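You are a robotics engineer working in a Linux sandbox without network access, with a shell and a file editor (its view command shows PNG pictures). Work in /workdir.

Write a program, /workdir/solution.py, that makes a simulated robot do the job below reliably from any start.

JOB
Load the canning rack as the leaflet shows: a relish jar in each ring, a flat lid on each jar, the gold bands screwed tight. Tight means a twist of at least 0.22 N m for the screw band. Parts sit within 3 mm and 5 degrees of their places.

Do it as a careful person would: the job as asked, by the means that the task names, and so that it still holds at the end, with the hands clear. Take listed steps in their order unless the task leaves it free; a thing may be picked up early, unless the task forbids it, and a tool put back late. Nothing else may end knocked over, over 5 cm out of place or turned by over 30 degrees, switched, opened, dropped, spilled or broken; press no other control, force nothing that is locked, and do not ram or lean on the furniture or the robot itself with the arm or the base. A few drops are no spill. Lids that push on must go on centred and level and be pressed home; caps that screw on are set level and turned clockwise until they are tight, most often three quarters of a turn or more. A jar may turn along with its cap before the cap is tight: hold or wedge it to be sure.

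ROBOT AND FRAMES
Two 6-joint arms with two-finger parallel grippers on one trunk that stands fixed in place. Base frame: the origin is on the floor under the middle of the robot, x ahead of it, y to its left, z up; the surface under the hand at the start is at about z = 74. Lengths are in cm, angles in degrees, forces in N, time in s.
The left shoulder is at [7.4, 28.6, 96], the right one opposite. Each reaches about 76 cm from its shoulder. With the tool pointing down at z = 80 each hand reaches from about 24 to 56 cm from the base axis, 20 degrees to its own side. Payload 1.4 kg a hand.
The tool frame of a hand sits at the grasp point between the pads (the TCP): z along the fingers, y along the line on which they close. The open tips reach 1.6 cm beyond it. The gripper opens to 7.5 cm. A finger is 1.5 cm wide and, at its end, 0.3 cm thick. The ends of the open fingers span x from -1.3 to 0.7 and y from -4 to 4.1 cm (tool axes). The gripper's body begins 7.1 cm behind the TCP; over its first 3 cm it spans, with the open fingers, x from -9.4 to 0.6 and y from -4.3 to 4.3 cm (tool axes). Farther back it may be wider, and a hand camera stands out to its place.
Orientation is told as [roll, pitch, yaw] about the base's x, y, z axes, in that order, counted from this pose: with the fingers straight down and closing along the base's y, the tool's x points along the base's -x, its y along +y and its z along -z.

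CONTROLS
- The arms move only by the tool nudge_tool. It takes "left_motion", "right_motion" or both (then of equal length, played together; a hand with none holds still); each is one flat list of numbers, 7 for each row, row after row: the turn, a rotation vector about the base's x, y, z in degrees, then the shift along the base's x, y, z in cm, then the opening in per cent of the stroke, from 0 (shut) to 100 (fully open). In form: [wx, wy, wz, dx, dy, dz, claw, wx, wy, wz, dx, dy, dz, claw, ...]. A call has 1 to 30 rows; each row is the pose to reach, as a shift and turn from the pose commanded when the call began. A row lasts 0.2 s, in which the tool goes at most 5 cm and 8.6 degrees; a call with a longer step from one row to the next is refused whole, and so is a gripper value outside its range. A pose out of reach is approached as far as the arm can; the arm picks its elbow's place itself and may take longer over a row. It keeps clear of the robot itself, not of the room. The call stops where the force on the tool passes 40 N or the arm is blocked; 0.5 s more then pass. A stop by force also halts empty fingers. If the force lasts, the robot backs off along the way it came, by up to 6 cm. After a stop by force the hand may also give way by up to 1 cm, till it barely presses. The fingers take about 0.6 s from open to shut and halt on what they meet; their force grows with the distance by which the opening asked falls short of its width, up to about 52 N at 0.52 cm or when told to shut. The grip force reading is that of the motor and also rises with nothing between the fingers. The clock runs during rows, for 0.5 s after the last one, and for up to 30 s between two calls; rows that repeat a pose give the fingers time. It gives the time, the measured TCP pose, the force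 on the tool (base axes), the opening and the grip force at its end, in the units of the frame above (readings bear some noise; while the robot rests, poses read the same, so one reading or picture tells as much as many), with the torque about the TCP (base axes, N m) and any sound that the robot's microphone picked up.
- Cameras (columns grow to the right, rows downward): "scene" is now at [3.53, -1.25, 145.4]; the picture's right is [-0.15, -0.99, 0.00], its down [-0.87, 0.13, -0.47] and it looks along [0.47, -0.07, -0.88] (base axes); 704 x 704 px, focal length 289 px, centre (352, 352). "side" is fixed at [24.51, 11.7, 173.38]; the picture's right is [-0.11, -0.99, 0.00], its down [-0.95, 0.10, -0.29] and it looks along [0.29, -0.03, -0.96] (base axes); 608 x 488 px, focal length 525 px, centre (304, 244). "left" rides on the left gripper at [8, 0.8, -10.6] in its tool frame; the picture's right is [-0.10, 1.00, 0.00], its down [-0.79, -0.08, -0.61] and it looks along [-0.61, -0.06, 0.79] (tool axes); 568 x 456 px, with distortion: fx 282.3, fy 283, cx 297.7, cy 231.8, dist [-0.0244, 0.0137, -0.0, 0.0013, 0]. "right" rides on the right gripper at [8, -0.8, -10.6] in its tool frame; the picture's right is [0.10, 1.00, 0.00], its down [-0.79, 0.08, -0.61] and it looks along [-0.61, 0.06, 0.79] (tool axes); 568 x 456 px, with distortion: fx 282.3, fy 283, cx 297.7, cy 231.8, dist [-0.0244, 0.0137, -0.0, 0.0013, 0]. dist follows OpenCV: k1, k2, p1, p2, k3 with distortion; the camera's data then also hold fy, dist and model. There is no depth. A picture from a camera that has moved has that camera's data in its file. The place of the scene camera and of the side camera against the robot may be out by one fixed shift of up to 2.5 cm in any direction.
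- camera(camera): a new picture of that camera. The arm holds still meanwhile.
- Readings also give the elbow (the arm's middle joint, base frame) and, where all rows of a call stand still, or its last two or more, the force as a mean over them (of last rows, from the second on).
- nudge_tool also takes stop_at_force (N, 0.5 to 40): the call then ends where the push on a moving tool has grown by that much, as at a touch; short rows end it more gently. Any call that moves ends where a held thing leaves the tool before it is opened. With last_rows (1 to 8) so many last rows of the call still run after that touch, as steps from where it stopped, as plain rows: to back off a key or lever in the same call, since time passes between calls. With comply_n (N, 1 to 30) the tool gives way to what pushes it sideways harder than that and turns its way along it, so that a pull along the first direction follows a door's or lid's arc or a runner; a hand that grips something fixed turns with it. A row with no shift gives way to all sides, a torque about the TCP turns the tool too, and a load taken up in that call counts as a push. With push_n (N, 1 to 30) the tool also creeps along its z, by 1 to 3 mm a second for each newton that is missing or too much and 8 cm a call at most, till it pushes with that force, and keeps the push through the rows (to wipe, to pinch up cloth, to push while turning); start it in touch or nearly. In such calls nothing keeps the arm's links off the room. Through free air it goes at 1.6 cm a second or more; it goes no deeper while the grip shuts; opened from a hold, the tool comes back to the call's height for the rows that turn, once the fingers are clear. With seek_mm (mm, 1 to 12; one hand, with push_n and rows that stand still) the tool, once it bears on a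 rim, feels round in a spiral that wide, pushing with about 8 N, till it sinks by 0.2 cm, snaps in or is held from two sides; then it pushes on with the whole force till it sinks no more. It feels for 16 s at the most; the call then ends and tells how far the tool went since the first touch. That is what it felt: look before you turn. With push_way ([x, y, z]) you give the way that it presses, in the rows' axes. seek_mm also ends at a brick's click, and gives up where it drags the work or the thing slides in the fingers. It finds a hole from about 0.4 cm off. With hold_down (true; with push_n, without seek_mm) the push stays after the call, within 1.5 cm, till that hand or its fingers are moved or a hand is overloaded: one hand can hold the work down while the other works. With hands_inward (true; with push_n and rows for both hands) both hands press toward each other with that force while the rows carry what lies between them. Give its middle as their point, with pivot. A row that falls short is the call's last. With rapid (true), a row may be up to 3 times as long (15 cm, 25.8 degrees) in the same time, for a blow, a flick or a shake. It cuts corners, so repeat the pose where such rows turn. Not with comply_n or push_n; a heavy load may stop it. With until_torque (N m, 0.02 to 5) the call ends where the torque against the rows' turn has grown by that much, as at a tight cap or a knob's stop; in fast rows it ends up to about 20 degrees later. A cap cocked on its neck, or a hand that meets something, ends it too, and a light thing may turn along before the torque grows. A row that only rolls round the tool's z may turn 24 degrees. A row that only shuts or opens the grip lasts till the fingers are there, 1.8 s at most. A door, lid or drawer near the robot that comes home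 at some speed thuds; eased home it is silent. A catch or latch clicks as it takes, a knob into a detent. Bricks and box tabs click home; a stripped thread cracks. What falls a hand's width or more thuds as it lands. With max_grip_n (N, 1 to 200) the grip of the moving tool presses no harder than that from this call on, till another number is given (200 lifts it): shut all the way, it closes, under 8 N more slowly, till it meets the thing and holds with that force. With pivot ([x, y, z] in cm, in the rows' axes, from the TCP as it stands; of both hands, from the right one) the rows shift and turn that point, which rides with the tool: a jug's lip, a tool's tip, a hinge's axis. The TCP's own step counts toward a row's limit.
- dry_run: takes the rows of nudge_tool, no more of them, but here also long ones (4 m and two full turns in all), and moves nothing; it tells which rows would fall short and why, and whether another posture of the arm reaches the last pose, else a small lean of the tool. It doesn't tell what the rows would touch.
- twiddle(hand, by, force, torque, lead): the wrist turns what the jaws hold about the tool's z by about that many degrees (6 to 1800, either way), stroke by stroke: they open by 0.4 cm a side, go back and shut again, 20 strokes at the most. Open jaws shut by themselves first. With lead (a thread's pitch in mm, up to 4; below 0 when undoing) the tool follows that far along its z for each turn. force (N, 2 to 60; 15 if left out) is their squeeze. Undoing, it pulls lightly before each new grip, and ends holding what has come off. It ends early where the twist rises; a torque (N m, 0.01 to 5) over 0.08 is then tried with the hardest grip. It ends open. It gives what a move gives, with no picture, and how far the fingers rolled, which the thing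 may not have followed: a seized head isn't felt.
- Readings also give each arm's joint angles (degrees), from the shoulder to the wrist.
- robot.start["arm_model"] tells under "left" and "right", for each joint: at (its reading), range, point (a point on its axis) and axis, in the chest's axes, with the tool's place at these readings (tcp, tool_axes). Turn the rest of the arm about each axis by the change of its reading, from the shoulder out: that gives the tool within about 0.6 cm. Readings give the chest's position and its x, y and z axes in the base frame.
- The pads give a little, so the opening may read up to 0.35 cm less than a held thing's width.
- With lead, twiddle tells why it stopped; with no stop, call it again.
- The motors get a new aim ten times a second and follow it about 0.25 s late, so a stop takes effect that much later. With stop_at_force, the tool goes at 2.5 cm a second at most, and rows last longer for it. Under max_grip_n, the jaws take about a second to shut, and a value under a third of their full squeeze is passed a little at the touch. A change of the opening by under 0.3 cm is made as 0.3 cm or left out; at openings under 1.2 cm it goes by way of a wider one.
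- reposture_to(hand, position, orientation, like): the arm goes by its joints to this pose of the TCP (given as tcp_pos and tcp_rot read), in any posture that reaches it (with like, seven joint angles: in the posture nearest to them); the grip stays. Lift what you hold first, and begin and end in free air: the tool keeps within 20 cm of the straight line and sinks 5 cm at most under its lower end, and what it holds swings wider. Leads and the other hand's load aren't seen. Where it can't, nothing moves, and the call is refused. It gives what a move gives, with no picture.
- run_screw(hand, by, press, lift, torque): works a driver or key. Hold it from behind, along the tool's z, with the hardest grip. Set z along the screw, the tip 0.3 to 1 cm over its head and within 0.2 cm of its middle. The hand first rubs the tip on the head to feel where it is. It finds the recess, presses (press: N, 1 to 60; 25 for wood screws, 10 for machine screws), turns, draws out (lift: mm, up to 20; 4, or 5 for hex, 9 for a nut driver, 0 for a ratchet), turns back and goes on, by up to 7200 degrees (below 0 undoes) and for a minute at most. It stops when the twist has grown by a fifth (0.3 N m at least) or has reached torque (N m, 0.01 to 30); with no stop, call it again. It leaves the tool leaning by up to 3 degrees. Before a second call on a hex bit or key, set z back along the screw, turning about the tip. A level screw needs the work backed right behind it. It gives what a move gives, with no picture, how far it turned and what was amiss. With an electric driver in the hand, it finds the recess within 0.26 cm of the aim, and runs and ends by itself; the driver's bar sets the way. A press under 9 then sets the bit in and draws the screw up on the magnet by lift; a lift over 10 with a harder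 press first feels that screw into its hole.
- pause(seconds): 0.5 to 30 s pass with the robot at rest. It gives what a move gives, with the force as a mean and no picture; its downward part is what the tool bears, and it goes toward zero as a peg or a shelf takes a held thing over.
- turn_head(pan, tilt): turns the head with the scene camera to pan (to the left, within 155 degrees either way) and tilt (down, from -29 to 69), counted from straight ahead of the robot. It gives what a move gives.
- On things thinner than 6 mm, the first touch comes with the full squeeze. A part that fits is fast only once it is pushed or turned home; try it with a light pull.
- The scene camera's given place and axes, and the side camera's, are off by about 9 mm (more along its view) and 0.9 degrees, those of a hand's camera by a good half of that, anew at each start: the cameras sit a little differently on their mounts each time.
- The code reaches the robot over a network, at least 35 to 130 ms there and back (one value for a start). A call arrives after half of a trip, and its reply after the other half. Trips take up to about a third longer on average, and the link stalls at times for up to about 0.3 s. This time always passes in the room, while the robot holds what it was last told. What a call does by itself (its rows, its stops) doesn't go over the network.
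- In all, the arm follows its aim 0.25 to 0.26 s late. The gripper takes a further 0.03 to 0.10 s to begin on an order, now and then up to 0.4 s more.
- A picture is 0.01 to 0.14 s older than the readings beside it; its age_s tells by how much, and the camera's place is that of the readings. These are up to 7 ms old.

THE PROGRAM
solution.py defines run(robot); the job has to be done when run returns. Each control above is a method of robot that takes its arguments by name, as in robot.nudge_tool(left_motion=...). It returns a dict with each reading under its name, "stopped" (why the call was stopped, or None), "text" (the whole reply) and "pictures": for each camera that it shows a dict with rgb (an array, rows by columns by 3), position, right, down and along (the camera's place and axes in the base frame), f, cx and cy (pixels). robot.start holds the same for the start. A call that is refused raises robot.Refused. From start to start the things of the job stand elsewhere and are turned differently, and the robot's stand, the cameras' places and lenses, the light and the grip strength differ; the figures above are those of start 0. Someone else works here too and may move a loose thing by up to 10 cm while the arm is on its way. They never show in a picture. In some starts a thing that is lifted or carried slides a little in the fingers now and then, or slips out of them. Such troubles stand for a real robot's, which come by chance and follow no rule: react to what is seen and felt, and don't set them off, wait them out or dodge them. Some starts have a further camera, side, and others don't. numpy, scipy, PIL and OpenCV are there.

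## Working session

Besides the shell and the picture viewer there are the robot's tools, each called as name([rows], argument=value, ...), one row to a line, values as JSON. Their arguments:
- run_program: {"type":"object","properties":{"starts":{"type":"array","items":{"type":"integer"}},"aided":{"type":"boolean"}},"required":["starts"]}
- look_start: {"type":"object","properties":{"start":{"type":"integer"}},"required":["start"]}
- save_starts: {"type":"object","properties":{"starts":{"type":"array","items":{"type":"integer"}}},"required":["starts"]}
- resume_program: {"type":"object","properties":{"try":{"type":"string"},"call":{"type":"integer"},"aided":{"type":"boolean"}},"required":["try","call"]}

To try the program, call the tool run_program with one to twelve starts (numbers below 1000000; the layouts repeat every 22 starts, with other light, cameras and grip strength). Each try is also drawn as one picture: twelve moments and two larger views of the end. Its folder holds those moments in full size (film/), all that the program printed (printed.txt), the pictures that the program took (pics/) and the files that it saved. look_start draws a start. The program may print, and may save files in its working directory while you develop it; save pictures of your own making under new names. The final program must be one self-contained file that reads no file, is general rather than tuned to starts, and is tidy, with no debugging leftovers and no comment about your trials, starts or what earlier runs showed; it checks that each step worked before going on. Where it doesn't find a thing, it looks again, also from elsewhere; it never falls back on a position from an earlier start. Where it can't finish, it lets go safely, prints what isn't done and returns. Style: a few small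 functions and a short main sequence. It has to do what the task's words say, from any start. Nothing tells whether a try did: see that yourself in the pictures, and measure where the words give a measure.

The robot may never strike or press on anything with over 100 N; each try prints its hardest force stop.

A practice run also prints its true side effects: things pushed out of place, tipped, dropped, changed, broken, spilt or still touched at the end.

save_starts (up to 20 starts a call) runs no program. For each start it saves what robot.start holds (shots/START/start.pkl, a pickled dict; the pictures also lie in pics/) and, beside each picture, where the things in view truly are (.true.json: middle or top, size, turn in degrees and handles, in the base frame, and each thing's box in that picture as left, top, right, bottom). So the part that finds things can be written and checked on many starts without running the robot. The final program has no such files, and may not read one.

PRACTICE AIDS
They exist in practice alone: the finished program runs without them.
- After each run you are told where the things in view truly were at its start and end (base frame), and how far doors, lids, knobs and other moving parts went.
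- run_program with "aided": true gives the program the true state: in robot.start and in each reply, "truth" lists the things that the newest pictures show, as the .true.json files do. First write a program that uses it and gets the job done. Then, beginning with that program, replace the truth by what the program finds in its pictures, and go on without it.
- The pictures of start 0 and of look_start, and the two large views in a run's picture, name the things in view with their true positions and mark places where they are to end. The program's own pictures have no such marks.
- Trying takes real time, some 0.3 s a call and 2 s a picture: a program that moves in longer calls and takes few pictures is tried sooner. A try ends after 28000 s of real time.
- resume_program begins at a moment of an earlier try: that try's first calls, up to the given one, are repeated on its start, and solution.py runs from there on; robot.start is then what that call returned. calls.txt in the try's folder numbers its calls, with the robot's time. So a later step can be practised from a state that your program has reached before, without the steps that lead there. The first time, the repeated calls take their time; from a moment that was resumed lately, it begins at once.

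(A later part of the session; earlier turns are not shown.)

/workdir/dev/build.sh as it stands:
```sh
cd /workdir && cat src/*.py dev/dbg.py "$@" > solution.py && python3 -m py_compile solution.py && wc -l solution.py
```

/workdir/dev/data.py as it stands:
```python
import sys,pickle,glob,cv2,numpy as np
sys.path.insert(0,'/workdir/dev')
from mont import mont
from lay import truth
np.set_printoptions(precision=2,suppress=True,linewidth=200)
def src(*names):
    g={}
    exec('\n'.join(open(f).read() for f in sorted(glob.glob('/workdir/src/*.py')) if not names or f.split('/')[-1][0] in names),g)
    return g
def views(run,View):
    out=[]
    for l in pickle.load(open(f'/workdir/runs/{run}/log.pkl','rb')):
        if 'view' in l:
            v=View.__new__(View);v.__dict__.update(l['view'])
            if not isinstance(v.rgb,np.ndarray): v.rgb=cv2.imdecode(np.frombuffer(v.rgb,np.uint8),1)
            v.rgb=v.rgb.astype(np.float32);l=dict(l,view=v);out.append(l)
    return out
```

resume_program(try="050_start209", call=237, aided=true)

```text
start 209: the program ran to its end; ended at 540 s after 37 calls; force stops 0; side effects: none; picture: runs/051_start209/film.png
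truly, at the start (base frame, cm): canning rack middle [50.5, -0.2, 76.6], turned -129.0 degrees; relish jar middle [58.3, 22.0, 77.9], turned -29.0 degrees; flat lid middle [25.3, -9.7, 76.4], turned -130.0 degrees; relish jar middle [66.5, 30.1, 77.9], turned -27.0 degrees; flat lid middle [19.8, -16.3, 76.4], turned -130.0 degrees; relish jar middle [73.5, 4.1, 77.9], turned 15.0 degrees; flat lid middle [31.8, -15.1, 76.4], turned -130.0 degrees; relish jar middle [69.0, 17.7, 77.9], turned 118.0 degrees; flat lid middle [26.3, -21.7, 76.4], turned -130.0 degrees; screw band middle [47.3, -25.9, 74.7], turned -48.0 degrees; screw band middle [40.4, -20.7, 74.7], turned -119.0 degrees; screw band middle [52.0, -40.6, 74.7], turned 105.0 degrees; screw band middle [36.0, -38.7, 74.7], turned -5.0 degrees; peg board middle [25.8, -15.7, 75.1], turned -130.0 degrees; white pizza box lid flap middle [21.6, -31.4, 74.1], turned to 0.0 degrees (shut 90.0, open 0.0); white pizza box lid middle [14.1, -38.9, 74.1], turned to 0.0 degrees (shut 90.0, open 0.0)
truly, at the end (base frame, cm): canning rack middle [47.2, -1.3, 76.6], turned -115.0 degrees; relish jar middle [53.8, 0.9, 78.7], turned -38.0 degrees; flat lid middle [49.8, -7.2, 82.7], turned -136.0 degrees; relish jar middle [45.1, 5.1, 78.7], turned -85.0 degrees; flat lid middle [19.8, -16.3, 76.4], turned -130.0 degrees; relish jar middle [41.1, -3.7, 78.7], turned 49.0 degrees; flat lid middle [53.8, 0.8, 82.6], turned -51.0 degrees; relish jar middle [49.8, -7.6, 78.7], turned 101.0 degrees; flat lid middle [26.3, -21.7, 76.4], turned -130.0 degrees; screw band middle [47.3, -25.9, 74.7], turned -48.0 degrees; screw band middle [40.4, -20.7, 74.7], turned -119.0 degrees; screw band middle [52.0, -40.6, 74.7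], turned 105.0 degrees; screw band middle [36.0, -38.7, 74.7], turned -5.0 degrees; peg board middle [25.8, -15.7, 75.1], turned -130.0 degrees; canning leaflet middle [80.0, -19.1, 87.3], turned -130.0 degrees; white pizza box lid flap middle [21.6, -31.4, 74.1], turned to 0.0 degrees (shut 90.0, open 0.0)
truly, parts that move: white pizza box lid flap turns from 90 (shut) to 0 (open) degrees: 0 at the start, 0 to 0 on the way, 0 at the end; white pizza box lid turns from 90 (shut) to 0 (open) degrees: 0 at the start, 0 to 0 on the way, 0 at the end; white pizza box right lid wing turns from 90 (shut) to 0 (open) degrees: 0 at the start, 0 to 0 on the way, 0 at the end
```

```bash
cd /workdir; grep -a "VAR\|STATE\|shut\|TROUBLE" runs/051_start209/out.txt | cut -c1-200 | head -60; sh dev/build.sh; python3 dev/lint.py; wc src/*.py
```

```text
154 STATE  jar [ 0.09 -0.15  0.  ] y102 t0 lid [ 0.6 -0.1  0.1] y-125 t5 rack [47.2 -1.3] -115
162    shut w5.51 trim[0.06 0.1  0.47]
164 VAR down 5.51 lag 0.25  jar [ 0.19 -0.15  0.  ] y102 t0 lid [ 0.5 -0.1  0.1] y-125 t6 rack [47.2 -1.3] -115
166 VAR down 5.51 lag 0.39  jar [ 0.19 -0.15  0.  ] y102 t0 lid [ 0.5 -0.1  0.1] y-125 t6 rack [47.2 -1.3] -115
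168 VAR swing 5.51 lag 0.42  jar [ 0.29 -0.15  0.  ] y94 t0 lid [ 0.4 -0.2  0.1] y-133 t5 rack [47.2 -1.3] -115
170 VAR swingback 5.51 lag 0.41  jar [ 0.19 -0.05  0.  ] y102 t0 lid [ 0.5 -0.1  0.1] y-125 t6 rack [47.2 -1.3] -115
172 VAR force 5.49 lag 0.4  jar [ 0.19 -0.05  0.  ] y102 t0 lid [ 0.5 -0.1  0.1] y-125 t5 rack [47.2 -1.3] -115
174 VAR down 5.49 lag 0.6  jar [ 0.19 -0.05  0.  ] y102 t0 lid [ 0.5 -0.1  0.1] y-125 t5 rack [47.2 -1.3] -115
177 STATE  jar [ 0.19 -0.05  0.  ] y102 t0 lid [ 0.5 -0.1  0.1] y-125 t5 rack [47.2 -1.3] -115
184    shut w5.1 trim[-0.    0.14  0.4 ]
187 STATE  jar [0.29 0.05 0.  ] y101 t0 lid [0.  0.4 0.1] y-136 t4 rack [47.2 -1.3] -115
1775 solution.py
unused ['run']
Arm unused []
Bench unused []
View unused []
Head unused []
long []
  155   771  6070 src/a_core.py
  183  1432 10459 src/b_vision.py
  103   689  5376 src/c_rack.py
  201  1250 10837 src/d_arm.py
  115   837  6694 src/e_bench.py
  211  1545 11242 src/f_plan.py
  683  3766 29847 src/g_skills.py
 1651 10290 80525 total
```

```bash
cd /workdir; cat src/f_plan.py
```

```text
# ---------------------------------------------------------------- choosing grips

Grip = collections.namedtuple("Grip", "pad height claw force width")
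Plan = collections.namedtuple("Plan", "cost arm grip pitch heading")
BODY = Grip((-0.2, 0, 0.7), 4.7, 100, 200, 5.82)
NECK = Grip((0.2, 0, 1.2), 7.3, 96, 200, 5.2)
PINCH = Grip((0.2, 0, 1.6), 7.3, 96, 200, 5.1)
LID = Grip((0.25, 0, 1.25), 0.15, 84, 16, 5.05)
RIM = Grip((0.1, 0, 1.0), 0.1, 100, 5, 5.25)
BAND = Grip((0.2, 0, 1.1), 0.8, 94, 36, 5.7)
HOLD = Grip((-0.38, 0, 1.58), 4.55, 94, 200, 5.82)
TURN = Grip((-0.38, 0, 1.75), 1.1, 92, 200, 5.7)
HANDLE = Grip((-0.6, 0, -0.2), 4.3, 45, 200, 0.3)
GRIPS = {"jar": (BODY, NECK, PINCH), "lid": (LID,), "band": (BAND,)}
SEAT = {"jar": 0, "lid": 7.65, "band": 6.7}
PITCHES = np.array([0, 4, 8, 14, 20, 25, 30, 35, 40, 45, 49, 53, 58, 63, 68, 72, 75])
SWINGS = np.arange(-100, 101, 10)
FACING_PITCHES = ((63, 50), (61, 53), (65, 48))
STAND_OFF = 4.5


def hand_at(foot, grip, axes):
    return foot + UP * grip.height - axes @ grip.pad


def hidden(camera, foot):
    """Whether the robot's ledge hides a part from a camera."""
    share = (LEDGE[0] - camera[..., 0]) / np.maximum(foot[0] - 2.5 - camera[..., 0], 0.1)
    return (share > 0) & (camera[..., 2] + share * (foot[2] - camera[..., 2]) < LEDGE[1])


def efforts(arm, bench, foot, grip, headings, pitch, drop=0, doubt=0):
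    """For each heading, how awkward it is to hold a part there, or so much farther out; infinite where the hand cannot."""
    axes = aim(headings, pitch)
    points = hand_at(foot, grip, axes)
    before = points - axes[..., 2] * STAND_OFF
    spare = np.min([arm.reaches(stop, axes, grip.claw) for stop in (points, before, points + UP * drop)], axis=0)
    gap = np.zeros(len(points))
    if spare.max() > 0:
        gaps = [bench.clearance(stop[spare > 0], axes[spare > 0], grip.claw, foot) for stop in (points, before)]
        gap[spare > 0] = np.minimum(*gaps)
    cost = 0.012 * abs(wrap(headings - arm.bearing(foot))) + 0.05 * abs(pitch - 20) + 2 * hidden(before + axes @ arm.mount, foot)
    cost += 5 * np.maximum(1.5 - gap, 0) + 0.7 * np.maximum(2.5 - spare, 0) + 15 * np.maximum(doubt - spare, 0) ** 2
    return np.where(gap > 0.3, cost, np.inf)


@contextlib.contextmanager
def attempt(bench, foot, plan):
    """Notes a plan as having failed at foot, unless the block runs to its end."""
    bench.failures.append((foot, plan))
    yield
    bench.failures.pop()


def setbacks(arm, bench, foot, headings, pitch):
    """For each heading, the added cost of being like a plan that has failed there."""
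    return sum(3 * (abs(plan.pitch - pitch) < 6) + 3 * (abs(wrap(headings - plan.heading)) < 25)
               for place, plan in bench.failures if plan.arm is arm and span(place, foot) < 2)


def ways_to_hold(arms, bench, foot, grips):
    """The easiest heading for each arm, grip and pitch that can hold a part at foot."""
    plans, foot = {}, np.maximum(foot, [LEDGE[0] + 1, -np.inf, 0])
    for arm, grip, pitch in itertools.product(arms, grips, PITCHES):
        headings = arm.bearing(foot) + SWINGS
        costs = efforts(arm, bench, foot, grip, headings, pitch, doubt=0.9) + setbacks(arm, bench, foot, headings, pitch)
        if np.isfinite(costs.min()):
            plans[arm, grip, pitch] = Plan(costs.min() + 4 * grips.index(grip) ** 2, arm, grip, pitch, headings[np.argmin(costs)])
    return plans


def ways_to_stand_up(arms, bench, foot, heading, tilt):
    """For each arm, height on the jar and pitch against it, how to hold a fallen jar round its body."""
    plans = {}
    for arm, height, pitch in itertools.product(arms, (3.3, 4, 4.7), (49, 53)):
        grip = BODY._replace(pad=[-0.2, 0, 1.15] - aim(0, pitch)[2] * height, height=0)
        cost, = efforts(arm, bench, foot, grip, np.array([heading]), pitch - tilt)
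        if np.isfinite(cost):
            plans[arm, height, pitch] = Plan(cost, arm, grip, pitch - tilt, heading)
    return plans


def stroke(arm, bench, foot, pitch):
    """The headings, clockwise, of the longest stroke by which this arm can turn about the top of a jar."""
    headings = arm.bearing(foot) + np.arange(90, -91, -5)
    axes = aim(headings, pitch)
    easy = np.isfinite(efforts(arm, bench, foot, BAND, headings, pitch))
    easy &= arm.reaches(hand_at(foot, BAND, axes), axes) > 1.8
    runs = [[heading for heading, _ in run] for good, run in
            itertools.groupby(zip(headings, easy), lambda pair: pair[1]) if good]
    return max(runs, key=len, default=[])


def hover(kind, pitch):
    """How high a part is held over its place for the camera to see both."""
    return 5 if kind == "jar" else np.interp(pitch, [0, 20, 35], [11, 7, 5])


def ways_to_seat(arms, bench, kind, ring):
    """For each arm and pitch, how to bring a part to a ring; lids and bands come at the start of a stroke."""
    foot, grip, plans = bench.ring(ring) + UP * SEAT[kind], GRIPS[kind][0], {}
    for arm, pitch in itertools.product(arms, PITCHES[PITCHES <= 45]):
        headings = arm.bearing(foot) + SWINGS if kind == "jar" else np.array(stroke(arm, bench, foot, pitch))
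        if len(headings) > 6:
            costs = efforts(arm, bench, foot, grip, headings, pitch, hover(kind, pitch))
            costs += setbacks(arm, bench, foot, headings, pitch)
            costs += 0 if kind == "jar" else 500 / (headings - headings[-1] + 1)
            if np.isfinite(costs.min()):
                plans[arm, grip, pitch] = Plan(costs.min(), arm, grip, pitch, headings[np.argmin(costs)])
    return plans


def cheapest(plans):
    return min(plans, key=lambda plan: plan.cost, default=Plan(np.inf, *[None] * 4))


def easiest_pair(picks, seats):
    """The cost, pick and seating of the easiest way that keeps one grip for both."""
    pairs = [(picks[key].cost + seats[key].cost, picks[key], seats[key]) for key in picks if key in seats]
    return min(pairs, key=lambda pair: pair[0], default=(np.inf, cheapest(picks.values()), None))


def next_move(arms, bench, kind, seats):
    """A loose part, how to pick it up and the ring it is for, hardest ring first."""
    picks = [ways_to_hold(arms, bench, foot, GRIPS[kind]) for foot in bench.loose[kind]]
    for ring in sorted(seats, key=lambda ring: -cheapest(seats[ring].values()).cost):
        pairs = [easiest_pair(plans, seats[ring]) for plans in picks]
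        index = np.argmin([pair[0] for pair in pairs])
        if pairs[index][2]:
            return index, pairs[index][1], ring
    index = np.argmin([cheapest(plans.values()).cost for plans in picks])
    if not picks[index]:
        raise Trouble(f"no hand can get at a {kind}")
    return index, cheapest(picks[index].values()), ring


def plan_for(arm, bench, kind, foot, ring):
    """How this arm picks a part up and seats it; no seating if the part has to be brought nearer first."""
    picks = ways_to_hold([arm], bench, foot, GRIPS[kind])
    if not picks:
        raise Trouble(f"the {arm.name} hand cannot get at the {kind}")
    return easiest_pair(picks, ways_to_seat([arm], bench, kind, ring))[1:]


def free_spot(bench, kind, pick, taker):
    """A clear place, and a heading, to set down what the hand holds, within easy reach of the arm that takes it next."""
    spots, posts, ways = CELLS[::2, ::2][bench.firm[::2, ::2] > 6], bench.posts(), []
    spots = spots[(span(spots[:, None], posts[:, :3]) - posts[:, 2]).min(1) > SIZE[kind][0] + 1.5]
    aways = abs(span(spots, pick.arm.shoulder) - 52) + 0.3 * span(spots, pick.arm.goal[0])
    aways += 2 * np.maximum(span(spots, taker.shoulder) - 56, 0)
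    for spot, away in zip(spots[np.argsort(aways)[:150]], np.sort(aways)):
        headings = pick.arm.bearing(spot) + SWINGS[5:-5]
        costs = efforts(pick.arm, bench, spot, pick.grip, headings, pick.pitch)
        ways.append((costs.min() + 0.3 * away, spot, headings[np.argmin(costs)]))
    cost, spot, heading = min(ways, key=lambda way: way[0], default=(np.inf, None, None))
    if np.isinf(cost):
        raise Trouble(f"no free place for the {kind}")
    return spot, heading


def way_to_tighten(arms, bench, ring):
    """How one hand can hold a jar while the other, facing it, turns the band: a plan for each."""
    foot, ways = bench.ring(ring), []
    for (holder, turner), (low, high) in itertools.product((arms, arms[::-1]), FACING_PITCHES):
        headings = -90 * holder.side + np.arange(-72, 73, 6)
        costs = efforts(holder, bench, foot, HOLD, headings, low) + np.max(
            [efforts(turner, bench, foot + UP * SEAT["band"], TURN, headings + 180 + turn, high) for turn in (6, -6)], 0)
        best = np.argmin(costs)
        ways.append((Plan(costs[best], holder, HOLD, low, headings[best]), Plan(0, turner, TURN, high, headings[best] + 180)))
    return min(ways, key=lambda way: way[0].cost)


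def place_to_tighten(arms, bench, ring):
    """Another pose of the rack around which both hands get at this ring; the more slides in vain, the more ease counts."""
    spots, moves = CELLS[::2, ::2][(bench.firm[::2, ::2] > 11) | (span(CELLS[::2, ::2], bench.centre) < 1.5)], []
    spots = [spot + UP * (PLATE - TABLE) for spot in spots if all(span(spot, part) > 16.5 for part in bench.about())]
    for spot, turn in itertools.product(spots, range(-165, 181, 15)):
        near, far = sorted(span(bench.moved(spot, bench.yaw + turn).ring(ring), arm.shoulder) for arm in arms)
        if near + far < 116 and far < 67.5 and (turn or span(spot, bench.centre) > 3):
            cost = span(spot, bench.centre) + 0.1 * abs(turn) + 0.7 * bench.slides * max(far - 60, 0)
            moves.append((cost, spot, bench.yaw + turn))
    for _, spot, yaw in sorted(moves, key=lambda move: move[0]):
        if all(way_to_tighten(arms, bench.moved(spot + miss, yaw), ring)[0].cost < 10.5 for miss in circle(4) * 1.3):
            return spot, yaw
    raise Trouble("no place where both hands reach the jar")


def route_to(bench, centre, yaw):
    """The bench at each step of sliding the rack to a pose, round what stands about."""
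    turn = wrap(yaw - bench.yaw)
    shares = np.linspace(0, 1, int(max(span(centre, bench.centre) / 2, abs(turn) / 8)) + 2)
    points = bench.centre + np.outer(shares, centre - bench.centre) * [1, 1, 0]
    for part in bench.about() * 8:
        points[1:-1] += (points[1:-1] - part) * [1, 1, 0] * np.maximum(17 / span(points[1:-1], part) - 1, 0)[:, None]
    return [bench.moved(point, bench.yaw + share * turn) for point, share in zip(points, shares)]


def way_to_slide(arms, route):
    """The grip on a handle that takes the rack farthest along a route: its plan, the handle and the stretch done."""
    ways = []
    for arm, end, facing, pitch in itertools.product(arms, (0, 180), (90, 270), (0, 10, 20, 33)):
        costs = [efforts(arm, stop, stop.handle(end), HANDLE, np.array([stop.yaw + end + facing]), pitch)[0] for stop in route]
        steps = np.argmax(np.r_[np.isinf(costs), True])
        if steps > 1:
            plan = Plan(max(costs[:steps]) - 10 * steps, arm, HANDLE, pitch, route[0].yaw + end + facing)
            ways.append((plan, end, route[:steps]))
    if not ways:
        raise Trouble("no hand can slide the rack")
    return min(ways, key=lambda way: way[0].cost)
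```

```bash
cd /workdir; cat src/g_skills.py | head -400
```

```text
# ---------------------------------------------------------------- looking about

FIELD = grid(np.array([45.0, 10, 0]), 70, 0.45)


class Head:
    """The scene camera; its place is put right once the rack's is known."""

    def __init__(self, robot):
        self.robot, self.error = robot, np.zeros(3)

    def look(self):
        view = View(self.robot.camera(camera="scene")["pictures"]["scene"])
        view.point = view.point + self.error
        return view

    def find_rack(self):
        for pan, tilt in ((0, 60), (25, 55), (-25, 55), (0, 45)):
            self.robot.turn_head(pan=pan, tilt=tilt)
            view = self.look()
            for centre in spot(view, "rack", FIELD[::3] + UP * PLATE, 1):
                return view, centre
        raise Trouble("the rack is not to be seen")


def park(arm, bench, aside=False):
    point, axes = (PARK - [0, 19, 0], aim(-90 * arm.side, 10)) if aside else (PARK, aim(0, 10))
    if span(arm.goal[0], point * [1, arm.side, 1]) > 3:
        travel(arm, bench, point * [1, arm.side, 1], axes, rest=2)
        if np.linalg.norm(arm.pose[0] - arm.goal[0]) > 0.9:
            arm.begin()


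def nearest_arm(arms, bench, point=None):
    """The arm that is nearer to a point, or to the rack, with the other one parked."""
    arm, other = sorted(arms, key=lambda arm: span(bench.centre if point is None else point, arm.shoulder))
    park(other, bench)
    return arm


def look_down(arm, bench, point, heading, pitch=20, height=19):
    """A picture of a point from a hand above it; from the side, if the point lies close to the robot's ledge."""
    heading = np.copysign(85, arm.bearing(point)) if point[0] < 29 and abs(heading) < 70 else heading
    axes = aim(heading, pitch)
    camera = point + spin(heading) @ [-height * np.tan(np.radians(pitch + 14)), 0, height]
    travel(arm, bench, bench.nearest_free(arm, camera - axes @ arm.mount, axes), axes, rest=3)
    return arm.look()


def learn_arms(arms, bench):
    """Lets each hand view the rack from several sides and fits the arms to that; returns the rack's pose."""
    views = []
    for arm in arms:
        own, arm.sightings = [], []
        for swing, pitch, height in ((55, 15, 21), (0, 5, 25), (0, 35, 17), (-55, 15, 21), (-65, 45, 15)):
            own.append(look_down(arm, bench, bench.centre, arm.bearing(bench.centre) + swing * arm.side, pitch, height))
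            seen = bench.sight(own[-1])
            if seen:
                arm.sightings.append((*own[-1].read, *seen))
                views.append((own[-1], seen))
        park(arm, bench)
        arm.find_mount(own)
    if min(len(arm.sightings) for arm in arms) < 3:
        raise Trouble("the hands do not see the rack")
    centre, yaw, misfits = calibrate(arms, bench.centre)
    if misfits.max() > 8:
        raise Trouble("the rack has moved")
    for view, seen in views:
        view.point, view.axes = centre + spin(yaw) @ seen[0], spin(yaw) @ seen[1]
    return centre, max((yaw, yaw + 90), key=lambda turn: sum(handle_marks(view, centre, turn) for view, _ in views))


def note_parts(view, bench, cells):
    """Brings the list of loose parts up to date from a picture; returns those that it shows."""
    cells = cells[(span(cells, bench.centre) > 11) & (span(cells, bench.home[0]) < 65)] * [1, 1, 0]
    inside = map_coordinates(bench.table, (cells - CELLS[0, 0]).T[:2], order=0, cval=-20)
    for peg in bench.pegs:
        inside[span(cells, peg) < 13.5] = 0
    for ring in np.flatnonzero(bench.held):
        blank(view, bench.ring(ring), 3.5, 8.5)
    found = {}
    for kind, beyond, level in (("band", 8, TABLE), ("jar", 16, TABLE), ("lid", 8, PEG)):
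        if kind == "lid":
            blank(view, bench.centre, 11, 0)
            for foot in bench.loose["band"]:
                blank(view, foot, *SIZE["band"])
        found[kind] = spot(view, kind, cells[inside > -beyond] + UP * level, bench.wanted(kind))
        unseen = [foot for foot in bench.loose[kind] if all(span(foot, other) > 4.5 for other in found[kind])]
        bench.loose[kind] = (found[kind] + sorted(unseen, key=view.shows))[:bench.wanted(kind)]
    bench.map_room()
    return found


def find_stray_jar(head, arms, bench):
    """Looks from close by at relish that belongs to no known jar; if that is a fallen jar, stands it up."""
    for arm in arms:
        park(arm, bench)
    view, cells = head.look(), CELLS[(bench.table > -5) & (span(CELLS, bench.centre) > 9)]
    for foot in bench.loose["jar"] + bench.loose["band"] + [bench.ring(ring) for ring in np.flatnonzero(bench.held)]:
        blank(view, foot, 3.5, 8.5)
    scores = presence(view, "jar", cells)
    near = cells[np.argmax(scores)]
    if scores.max() > 0.2:
        arm = nearest_arm(arms, bench, near)
        view = look_down(arm, bench, near, arm.bearing(near), 10, 20)
        score, *fallen = fit_fallen(view, near)
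        if all(span(foot, near) > 4.5 for foot in note_parts(view, bench, grid(near, 16, 0.3))["jar"]) and score > 0.5:
            stand_up(arms, bench, *fallen)


def survey(head, arms, bench, kind):
    """Looks for the loose parts from the head, then with a hand out of its view, then from the hands."""
    for aside in (None, *arms):
        for arm in arms:
            park(arm, bench, arm is aside)
        note_parts(head.look(), bench, FIELD[np.all([span(FIELD, ghost) > 3 for ghost in bench.ghosts + [FIELD[0]]], axis=0)])
        if len(bench.loose[kind]) == bench.wanted(kind):
            return
    points = sorted(CELLS[::15, ::15][bench.table[::15, ::15] > -3], key=lambda point: span(point, bench.centre))
    needed = bench.wanted(kind) if kind == "jar" else 1
    for point in bench.pegs[:kind == "lid"] + points[:14]:
        if len(bench.loose[kind]) < needed:
            arm = nearest_arm(arms, bench, point)
            try:
                note_parts(look_down(arm, bench, point, arm.bearing(point), 15, 24), bench, grid(point, 26, 0.3))
            except Trouble:
                arm.hop()
    if kind == "jar" and len(bench.loose[kind]) < needed:
        find_stray_jar(head, arms, bench)
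    if not bench.loose[kind]:
        bench.ghosts = []
        raise Trouble(f"no loose {kind} is to be seen")


def refit(view, kind, guess, radius, doubt=0.25):
    foot, score = fit(view, kind, guess, radius, doubt)
    if score < SHARP[kind]:
        raise Trouble(f"the {kind} is not where it should be")
    return foot


def refit_level(view, kind, guess, radius):
    """The same for a part whose height is known."""
    return np.r_[refit(view, kind, guess, radius, 0.04)[:2], guess[2]]


def seat_on_jar(view, kind, guess):
    """Where a lid or band belongs, judged by the body of its jar if that shows well enough."""
    foot, score = fit(view, "body", guess - UP * SEAT[kind], 0.8, 0.2)
    return foot + UP * SEAT[kind] if score > 0.33 else guess


# ---------------------------------------------------------------- picking up and putting down

def stand_off(plan, foot):
    axes = aim(plan.heading, plan.pitch)
    return hand_at(foot, plan.grip, axes) - axes[:, 2] * STAND_OFF, axes


def approach(plan, foot):
    """From standing off, moves the open jaws round a part."""
    axes = aim(plan.heading, plan.pitch)
    plan.arm.follow([stand_off(plan, foot), (hand_at(foot, plan.grip, axes), axes)], speed=4, rest=2)
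    plan.arm.settle()


def grasp(plan, foot):
    approach(plan, foot)
    shut(plan.arm, plan.grip)


def shut(arm, grip):
    arm.jaws(0, grip.force)
    if abs(arm.width - grip.width) > 0.4:
        raise Trouble(f"the {arm.name} hand has no proper hold (width {arm.width} cm)")


def let_go(arm, claw):
    arm.jaws(claw)
    arm.load = None
    arm.move(arm.goal[0] - arm.goal[1][:, 2] * STAND_OFF, speed=6, rest=3)


def find_again(bench, kind, foot, plan):
    """Looks at a loose part from close by, if need be from two sides; returns where it stands now."""
    arm = plan.arm
    arm.jaws(plan.grip.claw)
    for heading in (plan.heading, arm.bearing(foot) - np.copysign(50, plan.heading - arm.bearing(foot))):
        found = note_parts(look_down(arm, bench, foot, heading), bench, grid(foot, 16, 0.3))[kind]
        for other in found:
            if span(other, foot) < 4.5:
                return other
    bench.loose[kind] = [other for other in bench.loose[kind] if other is not foot]
    bench.ghosts.append(foot)
    raise Trouble(f"the {kind} is not where it was")


def pick_up(bench, kind, foot, plan):
    arm = plan.arm
    with attempt(bench, foot, plan):
        travel(arm, bench, *stand_off(plan, foot), rest=2)
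        arm.settle(0.25)
        view = arm.look()
        foot = foot if hidden(view.point, foot) else refit(view, kind, foot, 1.5)
        approach(plan, foot)
        if np.linalg.norm(arm.pose[0] - arm.goal[0]) > 0.55:
            raise Trouble(f"the {arm.name} hand does not get round the {kind}")
        shut(arm, plan.grip)
    bench.seen.append(foot)
    bench.loose[kind] = [other for other in bench.loose[kind] if span(other, foot) > 2.5]
    arm.load = kind, (foot - arm.pose[0]) @ arm.pose[1] * [1, 0, 1], plan
    point, axes = arm.goal
    if kind == "lid" and foot[2] > PEG - 0.6:
        bench.pegs.append(foot)
    point = point + UP * 1.5 - axes[:, 2] * [1, 1, 0] * (kind == "jar")
    arm.follow([(point, axes), (np.maximum(point, [LEDGE[0] + 6, -np.inf, 0]), axes)], speed=5)


def lag(arm):
    return arm.pose[0][2] - arm.goal[0][2]


def set_down(arm, bench, taker=None):
    """Stands what the hand holds on a free part of the table, feeling for it, since the load may have slid."""
    kind, held, plan = arm.load
    foot, heading = free_spot(bench, kind, plan, taker or arm)
    axes, gap = aim(heading, plan.pitch), 1.4 + SIZE[kind][1] / 3
    travel(arm, bench, foot + UP * gap - axes @ held, axes, rest=2)
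    free = lag(arm)
    while free < 2.5 and (arm.goal[0] + axes @ held)[2] > TABLE - 2.5:
        arm.rise(-0.6, speed=3, rest=2)
        if lag(arm) > free + 0.5:
            bench.loose[kind].append(foot)
            return let_go(arm, plan.grip.claw)
    bench.paper |= span(CELLS, foot) < 2
    bench.map_room()
    raise Trouble(f"the {kind} does not come to stand on the table")


def stand_up(arms, bench, foot, heading, tilt):
    """Picks up a fallen jar and sets it down upright."""
    plan = take_up(arms, bench, ways_to_stand_up(arms, bench, foot, heading, tilt))
    arm = plan.arm
    travel(arm, bench, *stand_off(plan, foot), rest=2)
    grasp(plan, foot)
    arm.load = "jar", plan.grip.pad, plan._replace(pitch=plan.pitch + tilt)
    point, axes = arm.goal
    arm.follow([(point + UP * 2, axes), (point + spin(heading) @ [4, 0, 8], axes)], speed=5)
    set_down(arm, bench)


def find_load(arm, view):
    """Notes where the load sits in the hand, for it may have slid down between the fingers."""
    kind, held, plan = arm.load
    point, axes = view.tool
    guesses = point + axes @ held - np.outer(np.arange(0, SIZE[kind][1] / 3, 0.4), UP)
    guess, _ = max((fit(view, kind, guess, 0.6, 0.2) for guess in guesses), key=lambda found: found[1])
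    arm.load = kind, (refit(view, kind, guess, 0.4) - point) @ axes, plan


def bring_over(arm, bench, ring, plan):
    """Holds the load over its ring and looks at both; returns where the load's foot is to go."""
    (kind, held, _), axes = arm.load, aim(plan.heading, plan.pitch)
    travel(arm, bench, bench.ring(ring) + UP * (SEAT[kind] + hover(kind, plan.pitch)) - axes @ held, axes, rest=2)
    arm.settle(0.25)
    view, before = arm.look(), bench.ring(ring)
    find_load(arm, view)
    if not bench.sight(view) and kind == "jar" or span(bench.ring(ring), before) > 2.5:
        raise Trouble("the rack is not where it should be")
    foot = bench.ring(ring)
    if kind != "jar":
        under = KINDS[KINDS.index(kind) - 1]
        foot[:2] = refit_level(view, under, foot + UP * SEAT[under], 1.5)[:2]
    if kind == "band" and uncovered(view, foot + UP * SEAT["lid"]):
        raise Trouble("the jar has no lid")
    return foot + UP * SEAT[kind]


def lower(arm, foot, gap):
    """Lowers the load till it is exactly over foot, with a gap left."""
    point, axes = foot - arm.goal[1] @ arm.load[1], arm.goal[1]
    corner = max(gap, min(arm.goal[0][2] - point[2], 4))
    arm.follow([(point + UP * corner, axes), (point + UP * gap, axes)], speed=5, rest=2)
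    arm.settle()


def line_up(arm, guess, gap):
    """Brings a lid or band close over its jar and lines the two up by sight; returns where its foot is to go.

    The flatter the view, the more the load seems to lie beyond its true place.
    """
    (kind, held, plan), foot = arm.load, guess
    beyond = spin(heading_of(arm.goal[1])) @ [np.interp(plan.pitch, [20, 35, 45], [-0.04, 0.04, 0.25]), 0, 0]
    for within in (0.12, 0.15, 0.18, 0.2, 0.2):
        lower(arm, foot, gap)
        view = arm.look()
        point, axes = view.tool
        load = refit(view, kind, point + axes @ held, 0.6) - beyond
        foot = seat_on_jar(view, kind, np.r_[foot[:2], guess[2]])
        arm.load = kind, (load - point) @ axes, plan
        if span(foot, load) < within and load[2] - foot[2] < gap + 0.2:
            break
    return foot


def seat_jar(arm, bench, ring, plan):
    for _ in range(3):
        lower(arm, bring_over(arm, bench, ring, plan), 3.7)
        arm.rise(-3.8, speed=3, rest=2)
        if lag(arm) < 0.8:
            return let_go(arm, BODY.claw)
    raise Trouble("the jar does not go into its ring")


def swing(arm, foot, grip, pitch, start, end, **options):
    """Turns the hand about the upright axis through foot."""
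    headings = np.linspace(start, end, int(abs(end - start) / 6) + 2)
    arm.follow([(hand_at(foot, grip, axes), axes) for axes in aim(headings, pitch)], **options)


def seat_lid(arm, bench, ring, plan):
    """Lets the lid go just above its jar, where the fingertips stay clear of the rim."""
    foot = bring_over(arm, bench, ring, plan)
    foot = line_up(arm, foot, max(0.65, 0.33 + arm.goal[1][2] @ (arm.load[1] - FINGERTIP)))
    let_go(arm, BAND.claw)
    centre_lid(bench, foot, plan)


def centre_lid(bench, foot, plan):
    """While the lid lies off centre, nudges it home by shutting the jaws lightly on the neck of its jar."""
    arm = plan.arm
    headings = np.array(stroke(arm, bench, foot, plan.pitch) or [plan.heading])
    for within in (0.14, 0.14, 0.17, 0.2, 0.25, 0.3):
        view = arm.look()
        foot = seat_on_jar(view, "lid", foot)
        offset = refit_level(view, "lid", foot, 2) - foot
        if np.linalg.norm(offset) < within and not uncovered(view, foot):
            return
        plan = plan._replace(grip=RIM, heading=headings[np.argmax(abs(aim(headings, 0)[..., 1] @ offset))])
        arm.jaws(RIM.claw)
        travel(arm, bench, *stand_off(plan, foot + offset / 2))
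        approach(plan, foot + offset / 2)
        arm.move(arm.goal[0] - offset / 2, speed=1)
        shut(arm, RIM)
        let_go(arm, BAND.claw)
    raise Trouble("the lid does not lie on its jar")


def feel_for_neck(arm, foot):
    """Lifts the band, sets it down at foot and stirs it there, pressing down; it would not slide far under the press."""
    start, axes = arm.goal
    point = foot - axes @ arm.load[1]
    arm.follow([(np.r_[start[:2], point[2] + 0.5], axes), (point + UP * 0.5, axes), (point, axes)], speed=2)
    steps = [*circle(8), circle(8)[0], 0]
    arm.follow([(point + step * 0.26, axes) for step in steps], speed=1.5, rest=2, press=0.95 / arm.give())
    return lag(arm) < -0.45


def start_band(arm, bench, ring, plan):
    """Tries the band on spot after spot about the middle of the lid till it drops over the neck; returns its seat."""
    angles, lids = itertools.count(0, 137.5), []
    for spread in (0.12, 0.2, 0.15, 0.24):
        lids.append(bring_over(arm, bench, ring, plan))
        if span(lids[-1], lids[0]) > 0.5:
            raise Trouble("the lid has slid under the band")
        foot = line_up(arm, lids[-1], 1.75)
        if any(feel_for_neck(arm, foot + spin(next(angles)) @ [spread * count ** 0.5, 0, 1.25]) for count in range(7)):
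            return foot
    raise Trouble("the band does not go over the neck of its jar")


def seat_band(arm, bench, ring, plan):
    """Sets the band on its jar and runs it down the thread, stroke by stroke."""
    start, end = plan.heading, stroke(arm, bench, bench.ring(ring) + UP * SEAT["band"], plan.pitch)[-1]
    foot = start_band(arm, bench, ring, plan)
    grip, arm.load = BAND._replace(pad=arm.load[1], height=0), None
    for turned in np.arange(0, 600, start - end):
        level = foot + UP * max(0.5 - turned / 900, 0)
        if turned:
            arm.jaws(BAND.claw)
            grip = BAND
            swing(arm, level, grip, plan.pitch, end, start, speed=15)
            arm.settle(0.15)
            shut(arm, grip)
        arm.move(hand_at(level, grip, arm.goal[1]), speed=2, press=5)
        swing(arm, level, grip, plan.pitch, start, end, speed=15, press=5)
        arm.move(arm.goal[0])
    let_go(arm, BAND.claw)
    view = arm.look()
    if refit(view, "band", foot + UP * 0.4, 0.8, 0.5)[2] > seat_on_jar(view, "band", foot)[2] + 0.7:
        raise Trouble("the band has not gone down")


def load_next(head, arms, bench):
    """Takes the next part to its place on the rack, or nearer if it is out of easy reach."""
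    kind = KINDS[min(bench.held)]
    if not bench.loose[kind]:
        survey(head, arms, bench, kind)
```

```bash
cd /workdir; cat src/g_skills.py | tail -n +401
```

```text
    seats = {ring: ways_to_seat(arms, bench, kind, ring) for ring in range(4) if bench.held[ring] == min(bench.held)}
    for ring in seats:
        far = min(span(bench.ring(ring), arm.shoulder) for arm in arms) > 58
        if not seats[ring] or far and kind != "jar" and bench.slides < 2:
            return slide_rack(arms, bench, *place_to_tighten(arms, bench, ring))
    index, plan, ring = next_move(arms, bench, kind, seats)
    arm = plan.arm
    park(arms[arms[0] is arm], bench)
    foot = find_again(bench, kind, bench.loose[kind][index], plan)
    plan, seat = plan_for(arm, bench, kind, foot, ring)
    pick_up(bench, kind, foot, plan)
    if seat is None:
        return set_down(arm, bench, min((way.arm for way in seats[ring].values()), key=lambda taker: taker is not arm))
    bench.focus = ring
    with attempt(bench, bench.ring(ring), seat):
        {"jar": seat_jar, "lid": seat_lid, "band": seat_band}[kind](arm, bench, ring, seat)
    bench.held[ring], bench.focus = bench.held[ring] + 1, None


# ---------------------------------------------------------------- tightening

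def face_band(bench, plan, guess):
    """Looks over the other jars at a band and stands off it with the open hand; returns where it sits."""
    arm, (point, axes) = plan.arm, stand_off(plan, guess)
    arm.jaws(plan.grip.claw)
    travel(arm, bench, point + UP * 5, axes, rest=3)
    foot = refit(arm.look(), "band", guess, 1.5)
    arm.move(*stand_off(plan, foot), speed=6)
    return foot


def face_jar(bench, plan, guess):
    """Brings the open hand in from far back to stand off a closed jar; returns where that stands."""
    arm, (point, axes) = plan.arm, stand_off(plan, guess)
    backs, turns = point - np.outer([6.5, 4.5, 2.5, 0], axes[:, 2]), np.array([axes] * 4)
    free = np.minimum(arm.reaches(backs, turns), bench.clearance(backs, turns, plan.grip.claw, guess) - 0.5) > 0
    arm.jaws(plan.grip.claw)
    travel(arm, bench, backs[np.argmax(free | [0, 0, 0, 1])], axes)
    arm.move(point, speed=6, rest=2)
    arm.settle(0.25)
    return refit(arm.look(), "closed", guess, 1.5, 0.4)


def twist_band(plan, foot):
    """One short stroke on a band, step by step; returns the twist met, or None if the jaws shut on the other hand."""
    arm, headings, twist = plan.arm, plan.heading + np.array([6.5, 4.5, 1.5, -1.5, -4.5]), None
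    swing(arm, foot, TURN, plan.pitch, plan.heading + wrap(heading_of(arm.goal[1]) - plan.heading), headings[0], speed=4)
    swing(arm, foot, TURN, plan.pitch, *headings[:2], speed=2, rest=2)
    idle = arm.twist
    arm.jaws(0, TURN.force)
    if arm.width < TURN.width - 0.4:
        raise Trouble("the turning hand has no proper hold")
    if arm.width < TURN.width + 0.25:
        for start, end in zip(headings[1:], headings[2:]):
            swing(arm, foot, TURN, plan.pitch, start, end, speed=2, rest=2)
            twist = arm.twist - idle
            if twist > TIGHT:
                break
    arm.jaws(TURN.claw)
    return twist


def tighten(bench, ring, hold, turn):
    """One hand holds the jar while the other, facing it, turns the band till two strokes in a row find it tight."""
    park(turn.arm, bench)
    view_rack(hold.arm, bench)
    park(hold.arm, bench)
    band = face_band(bench, turn, bench.ring(ring) + UP * SEAT["band"])
    grasp(hold, face_jar(bench, hold, bench.ring(ring)))
    approach(turn, band)
    firm = 0
    for _ in range(50):
        twist = twist_band(turn, band)
        if twist is None:
            band = band - spin(turn.heading) @ [0.22, 0, 0]
        else:
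            firm = firm + 1 if twist > TIGHT else 0
        if firm == 2:
            break
    for plan in (turn, hold):
        let_go(plan.arm, plan.grip.claw)
        park(plan.arm, bench)
    if firm < 2:
        raise Trouble("the band does not get tight")


def view_rack(arm, bench):
    """A picture of the rack from above, from which its pose is taken."""
    pitch = np.interp(span(bench.centre, arm.shoulder), [50, 62], [12, 25])
    for swing in (0, 45, -45, 90):
        view = look_down(arm, bench, bench.centre, arm.bearing(bench.centre) + swing * arm.side, pitch, 26)
        if bench.sight(view):
            return view
    raise Trouble("the rack is not where it should be")


def slide_rack(arms, bench, centre, yaw):
    """Slides the rack by a handle toward a pose, as far as one hold takes it; aims beyond, since the arm gives."""
    bench.slides += 1
    centre = centre + (centre - bench.centre) * [1, 1, 0] * 1.3 / max(span(centre, bench.centre), 2)
    plan, end, route = way_to_slide(arms, route_to(bench, centre, yaw))
    arm, facing = plan.arm, plan.heading - bench.yaw
    park(arms[arms[0] is arm], bench)
    arm.jaws(HANDLE.claw)
    view_rack(arm, bench)
    if span(bench.centre, route[0].centre) > 2.5:
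        raise Trouble("the rack has moved")
    plan = plan._replace(heading=bench.yaw + facing)
    travel(arm, bench, *stand_off(plan, bench.handle(end)))
    arm.settle(0.2)
    grasp(plan, bench.handle(end))
    turns = [aim(stop.yaw + facing, plan.pitch) for stop in route]
    try:
        arm.follow([(hand_at(stop.handle(end), HANDLE, axes), axes) for stop, axes in zip(route, turns)][1:], speed=3, rest=2)
        arm.settle(0.6, 5)
    finally:
        point, axes = arm.pose
        bench.yaw += wrap(heading_of(axes) - facing - bench.yaw)
        bench.centre = bench.centre + (point + axes @ HANDLE.pad - bench.handle(end)) * [1, 1, 0]
    arm.relax()
    let_go(arm, HANDLE.claw)
    view_rack(arm, bench)
    park(arm, bench)


def tighten_next(arms, bench):
    """Tightens the band that the hands get at best; if they get at none, slides the rack to where they do.

    The slide is for the farthest jar, or for the nearest if the farthest would take a wide turn.
    """
    ways = {ring: way_to_tighten(arms, bench, ring) for ring in range(4) if bench.held[ring] == 3}
    ring = min(ways, key=lambda ring: ways[ring][0].cost)
    if ways[ring][0].cost > 11:
        rings = sorted(ways, key=lambda ring: sum(span(bench.ring(ring), arm.shoulder) for arm in arms))
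        centre, yaw = place_to_tighten(arms, bench, rings[-1])
        if abs(yaw - bench.yaw) > 60:
            centre, yaw = place_to_tighten(arms, bench, rings[0])
        return slide_rack(arms, bench, centre, yaw)
    tighten(bench, ring, *ways[ring])
    bench.held[ring], bench.slides = 4, 0


# ---------------------------------------------------------------- the job

def prepare(head, arms):
    """Clears the view, finds the rack and learns the errors of the arms and the head."""
    for arm in arms:
        arm.move(PARK * [1, arm.side, 1], aim(0, 10), speed=18)
    centre, yaw = learn_arms(arms, Bench(*head.find_rack()))
    view, seen = head.find_rack()
    if span(centre, seen) > 7:
        raise Trouble("the rack has moved")
    head.error = centre - seen
    view.point += head.error
    return Bench(view, centre, yaw)


def take_up(arms, bench, plans):
    """The easiest of some plans, with its jaws open and the other hand out of the way."""
    plan = cheapest(plans.values())
    if not plan.arm:
        raise Trouble("no hand can get at the jar")
    park(arms[arms[0] is plan.arm], bench)
    plan.arm.jaws(plan.grip.claw)
    return plan


def shift_jar(arms, bench, top, shift):
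    """Grips a closed jar by its band and shifts it a little, in a shrinking spiral so that friction leaves no bias."""
    plan = take_up(arms, bench, ways_to_hold(arms, bench, top, [BAND]))
    arm = plan.arm
    travel(arm, bench, *stand_off(plan, top), rest=2)
    arm.settle(0.25)
    grasp(plan, refit(arm.look(), "band", top, 1.5))
    point, axes = arm.goal
    spiral = np.tile(circle(8), (3, 1)) * np.linspace(0.45, 0, 24)[:, None]
    arm.follow([(point + shift + step, axes) for step in spiral], speed=1.2, rest=2)
    arm.settle(0.08)
    let_go(arm, BAND.claw)


def centre_jars(arms, bench):
    """Sees to it that each jar stands in the middle of its ring; what one shift misses by is added to the next."""
    extras = {}
    for within in (0.19, 0.19, 0.2, 0.22, 0.24):
        arm = nearest_arm(arms, bench)
        arm.jaws(100)
        view = view_rack(arm, bench)
        places = {ring: bench.ring(ring) + UP * SEAT["band"] for ring in range(4)}
        misses = {ring: place - refit_level(view, "band", place, 0.6) for ring, place in places.items()}
        astray = [ring for ring in misses if np.linalg.norm(misses[ring]) > within]
        if not astray:
            return
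        for ring in astray:
            extras[ring] = extras[ring] + 0.7 * misses[ring] if ring in extras else 0
            shift_jar(arms, bench, places[ring] - misses[ring], misses[ring] + extras[ring])
    print("a jar may stand against its ring")


def read_ring(arm, bench, ring):
    """How many of jar, lid and band a ring holds, seen from above, and where the band lies if there is one."""
    foot = bench.ring(ring)
    view = look_down(arm, bench, foot + UP * SEAT["lid"], arm.bearing(foot), 15, 16)
    bands = np.vstack([grid(foot + UP * (SEAT["band"] + lift), 1, 0.2) for lift in (0, 0.6, 1.2)])
    places = grid(foot, 0.8, 0.2), grid(foot + UP * SEAT["lid"], 2, 0.2), bands
    scores = [likeness(view, kind, centres) for kind, centres in zip(KINDS, places)]
    jar, lid, band = (score.max() > SHOWN[kind] for kind, score in zip(KINDS, scores))
    if band:
        return 3, fit(view, "band", bands[np.argmax(scores[2])], 0.5, 0.5)[0]
    return int(jar) + int(jar and (lid or not uncovered(view, foot + UP * SEAT["lid"]))), None


def mend_ring(arms, bench, ring):
    """Sees what a ring holds, takes off a band that only rests on top, and centres a bare lid."""
    bench.held[ring], band = read_ring(nearest_arm(arms, bench), bench, ring)
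    if bench.held[ring] == 3 and band[2] > PLATE + SEAT["band"] + 0.85:
        plan = take_up(arms, bench, ways_to_hold(arms, bench, band, [BAND]))
        pick_up(bench, "band", band, plan)
        set_down(plan.arm, bench)
        bench.held[ring], _ = read_ring(nearest_arm(arms, bench), bench, ring)
    if bench.held[ring] == 2:
        plan, lid = take_up(arms, bench, ways_to_seat(arms, bench, "lid", ring)), bench.ring(ring) + UP * SEAT["lid"]
        travel(plan.arm, bench, *stand_off(plan, lid), rest=3)
        with attempt(bench, lid, plan):
            centre_lid(bench, lid, plan)


def clear_hands(arms, bench):
    """Puts down what is held and takes the hands away."""
    for arm in sorted(arms, key=lambda arm: -arm.pose[0][2]):
        arm.relax()
        if arm.load and arm.width > 4:
            arm.hop()
            set_down(arm, bench)
        elif span(arm.goal[0], PARK * [1, arm.side, 1]) > 3:
            arm.jaws(min(arm.width / 0.075 + 25, 94))
            arm.load = None
            arm.hop()
        park(arm, bench)


def recover(head, arms, bench):
    """After trouble: frees the hands and sees how things stand."""
    clear_hands(arms, bench)
    view_rack(nearest_arm(arms, bench), bench)
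    if bench.focus is not None:
        mend_ring(arms, bench, bench.focus)
        bench.focus = None
    if min(bench.held) < 3:
        survey(head, arms, bench, KINDS[min(bench.held)])


def work(head, arms, bench):
    """Does what is left of the job."""
    for _ in range(40):
        centre, yaw = bench.home
        if min(bench.held) < 3:
            load_next(head, arms, bench)
        elif min(bench.held) < 4:
            tighten_next(arms, bench)
        elif bench.slides < 4 and (span(centre, bench.centre) > 3.5 or abs(wrap(yaw - bench.yaw)) > 20):
            slide_rack(arms, bench, centre, yaw)
        else:
            centre_jars(arms, bench)
            return clear_hands(arms, bench)
    raise Trouble("the work makes no headway")


def run(robot):
    head, arms, bench = Head(robot), [Arm(robot, name) for name in SIDE], None
    for _ in range(20):
        try:
            if bench:
                recover(head, arms, bench)
            bench = bench or prepare(head, arms)
            return work(head, arms, bench)
        except (Trouble, robot.Refused) as trouble:
            print(trouble)
    if bench:
        with contextlib.suppress(Trouble, robot.Refused):
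            clear_hands(arms, bench)
    for ring, stage in enumerate(bench.held if bench else [0] * 4):
        print(f"not done in ring {ring + 1}:", ", ".join((*KINDS, "tightening", "last check")[stage:]))
```

```bash
cd /workdir/dev; nproc; (for l in 12 16 18 3; do HANG=280 timeout 500 python3 mock.py $l > /tmp/mock_$l.txt 2>&1 & done; wait); for l in 12 16 18 3; do echo == $l; tail -4 /tmp/mock_$l.txt | cut -c1-220; done
```

```text
2
== 12
12 OK [4, 4, 4, 4] [3, 3, 3, 3] 941s 398 calls cpu 130 home 1 relay | slidel20(1,15) {'load_next/set_down/rise/move': np.float64(-0.4), 'load_next/set_down/let_go': np.float64(-0.4), 'load_next/set_down/let_go/move': np.
== 16
16 OK [4, 4, 4, 4] [3, 3, 3, 3] 1000s 426 calls cpu 139 home 1 relay x2 | slidel20(10,0) | slidel20(11,-0) {}
== 18
18 OK [4, 4, 4, 4] [3, 3, 3, 3] 1050s 477 calls cpu 147 home 1 relay | slidel20(11,0) | slidel20(12,0) {}
== 3
3 OK [4, 4, 4, 4] [3, 3, 3, 3] 1048s 418 calls cpu 166 home 1 relay | slidel10(15,0) | slidel20(2,90) | slidel20(1,90) x2 | slidel10(15,90) {}
```

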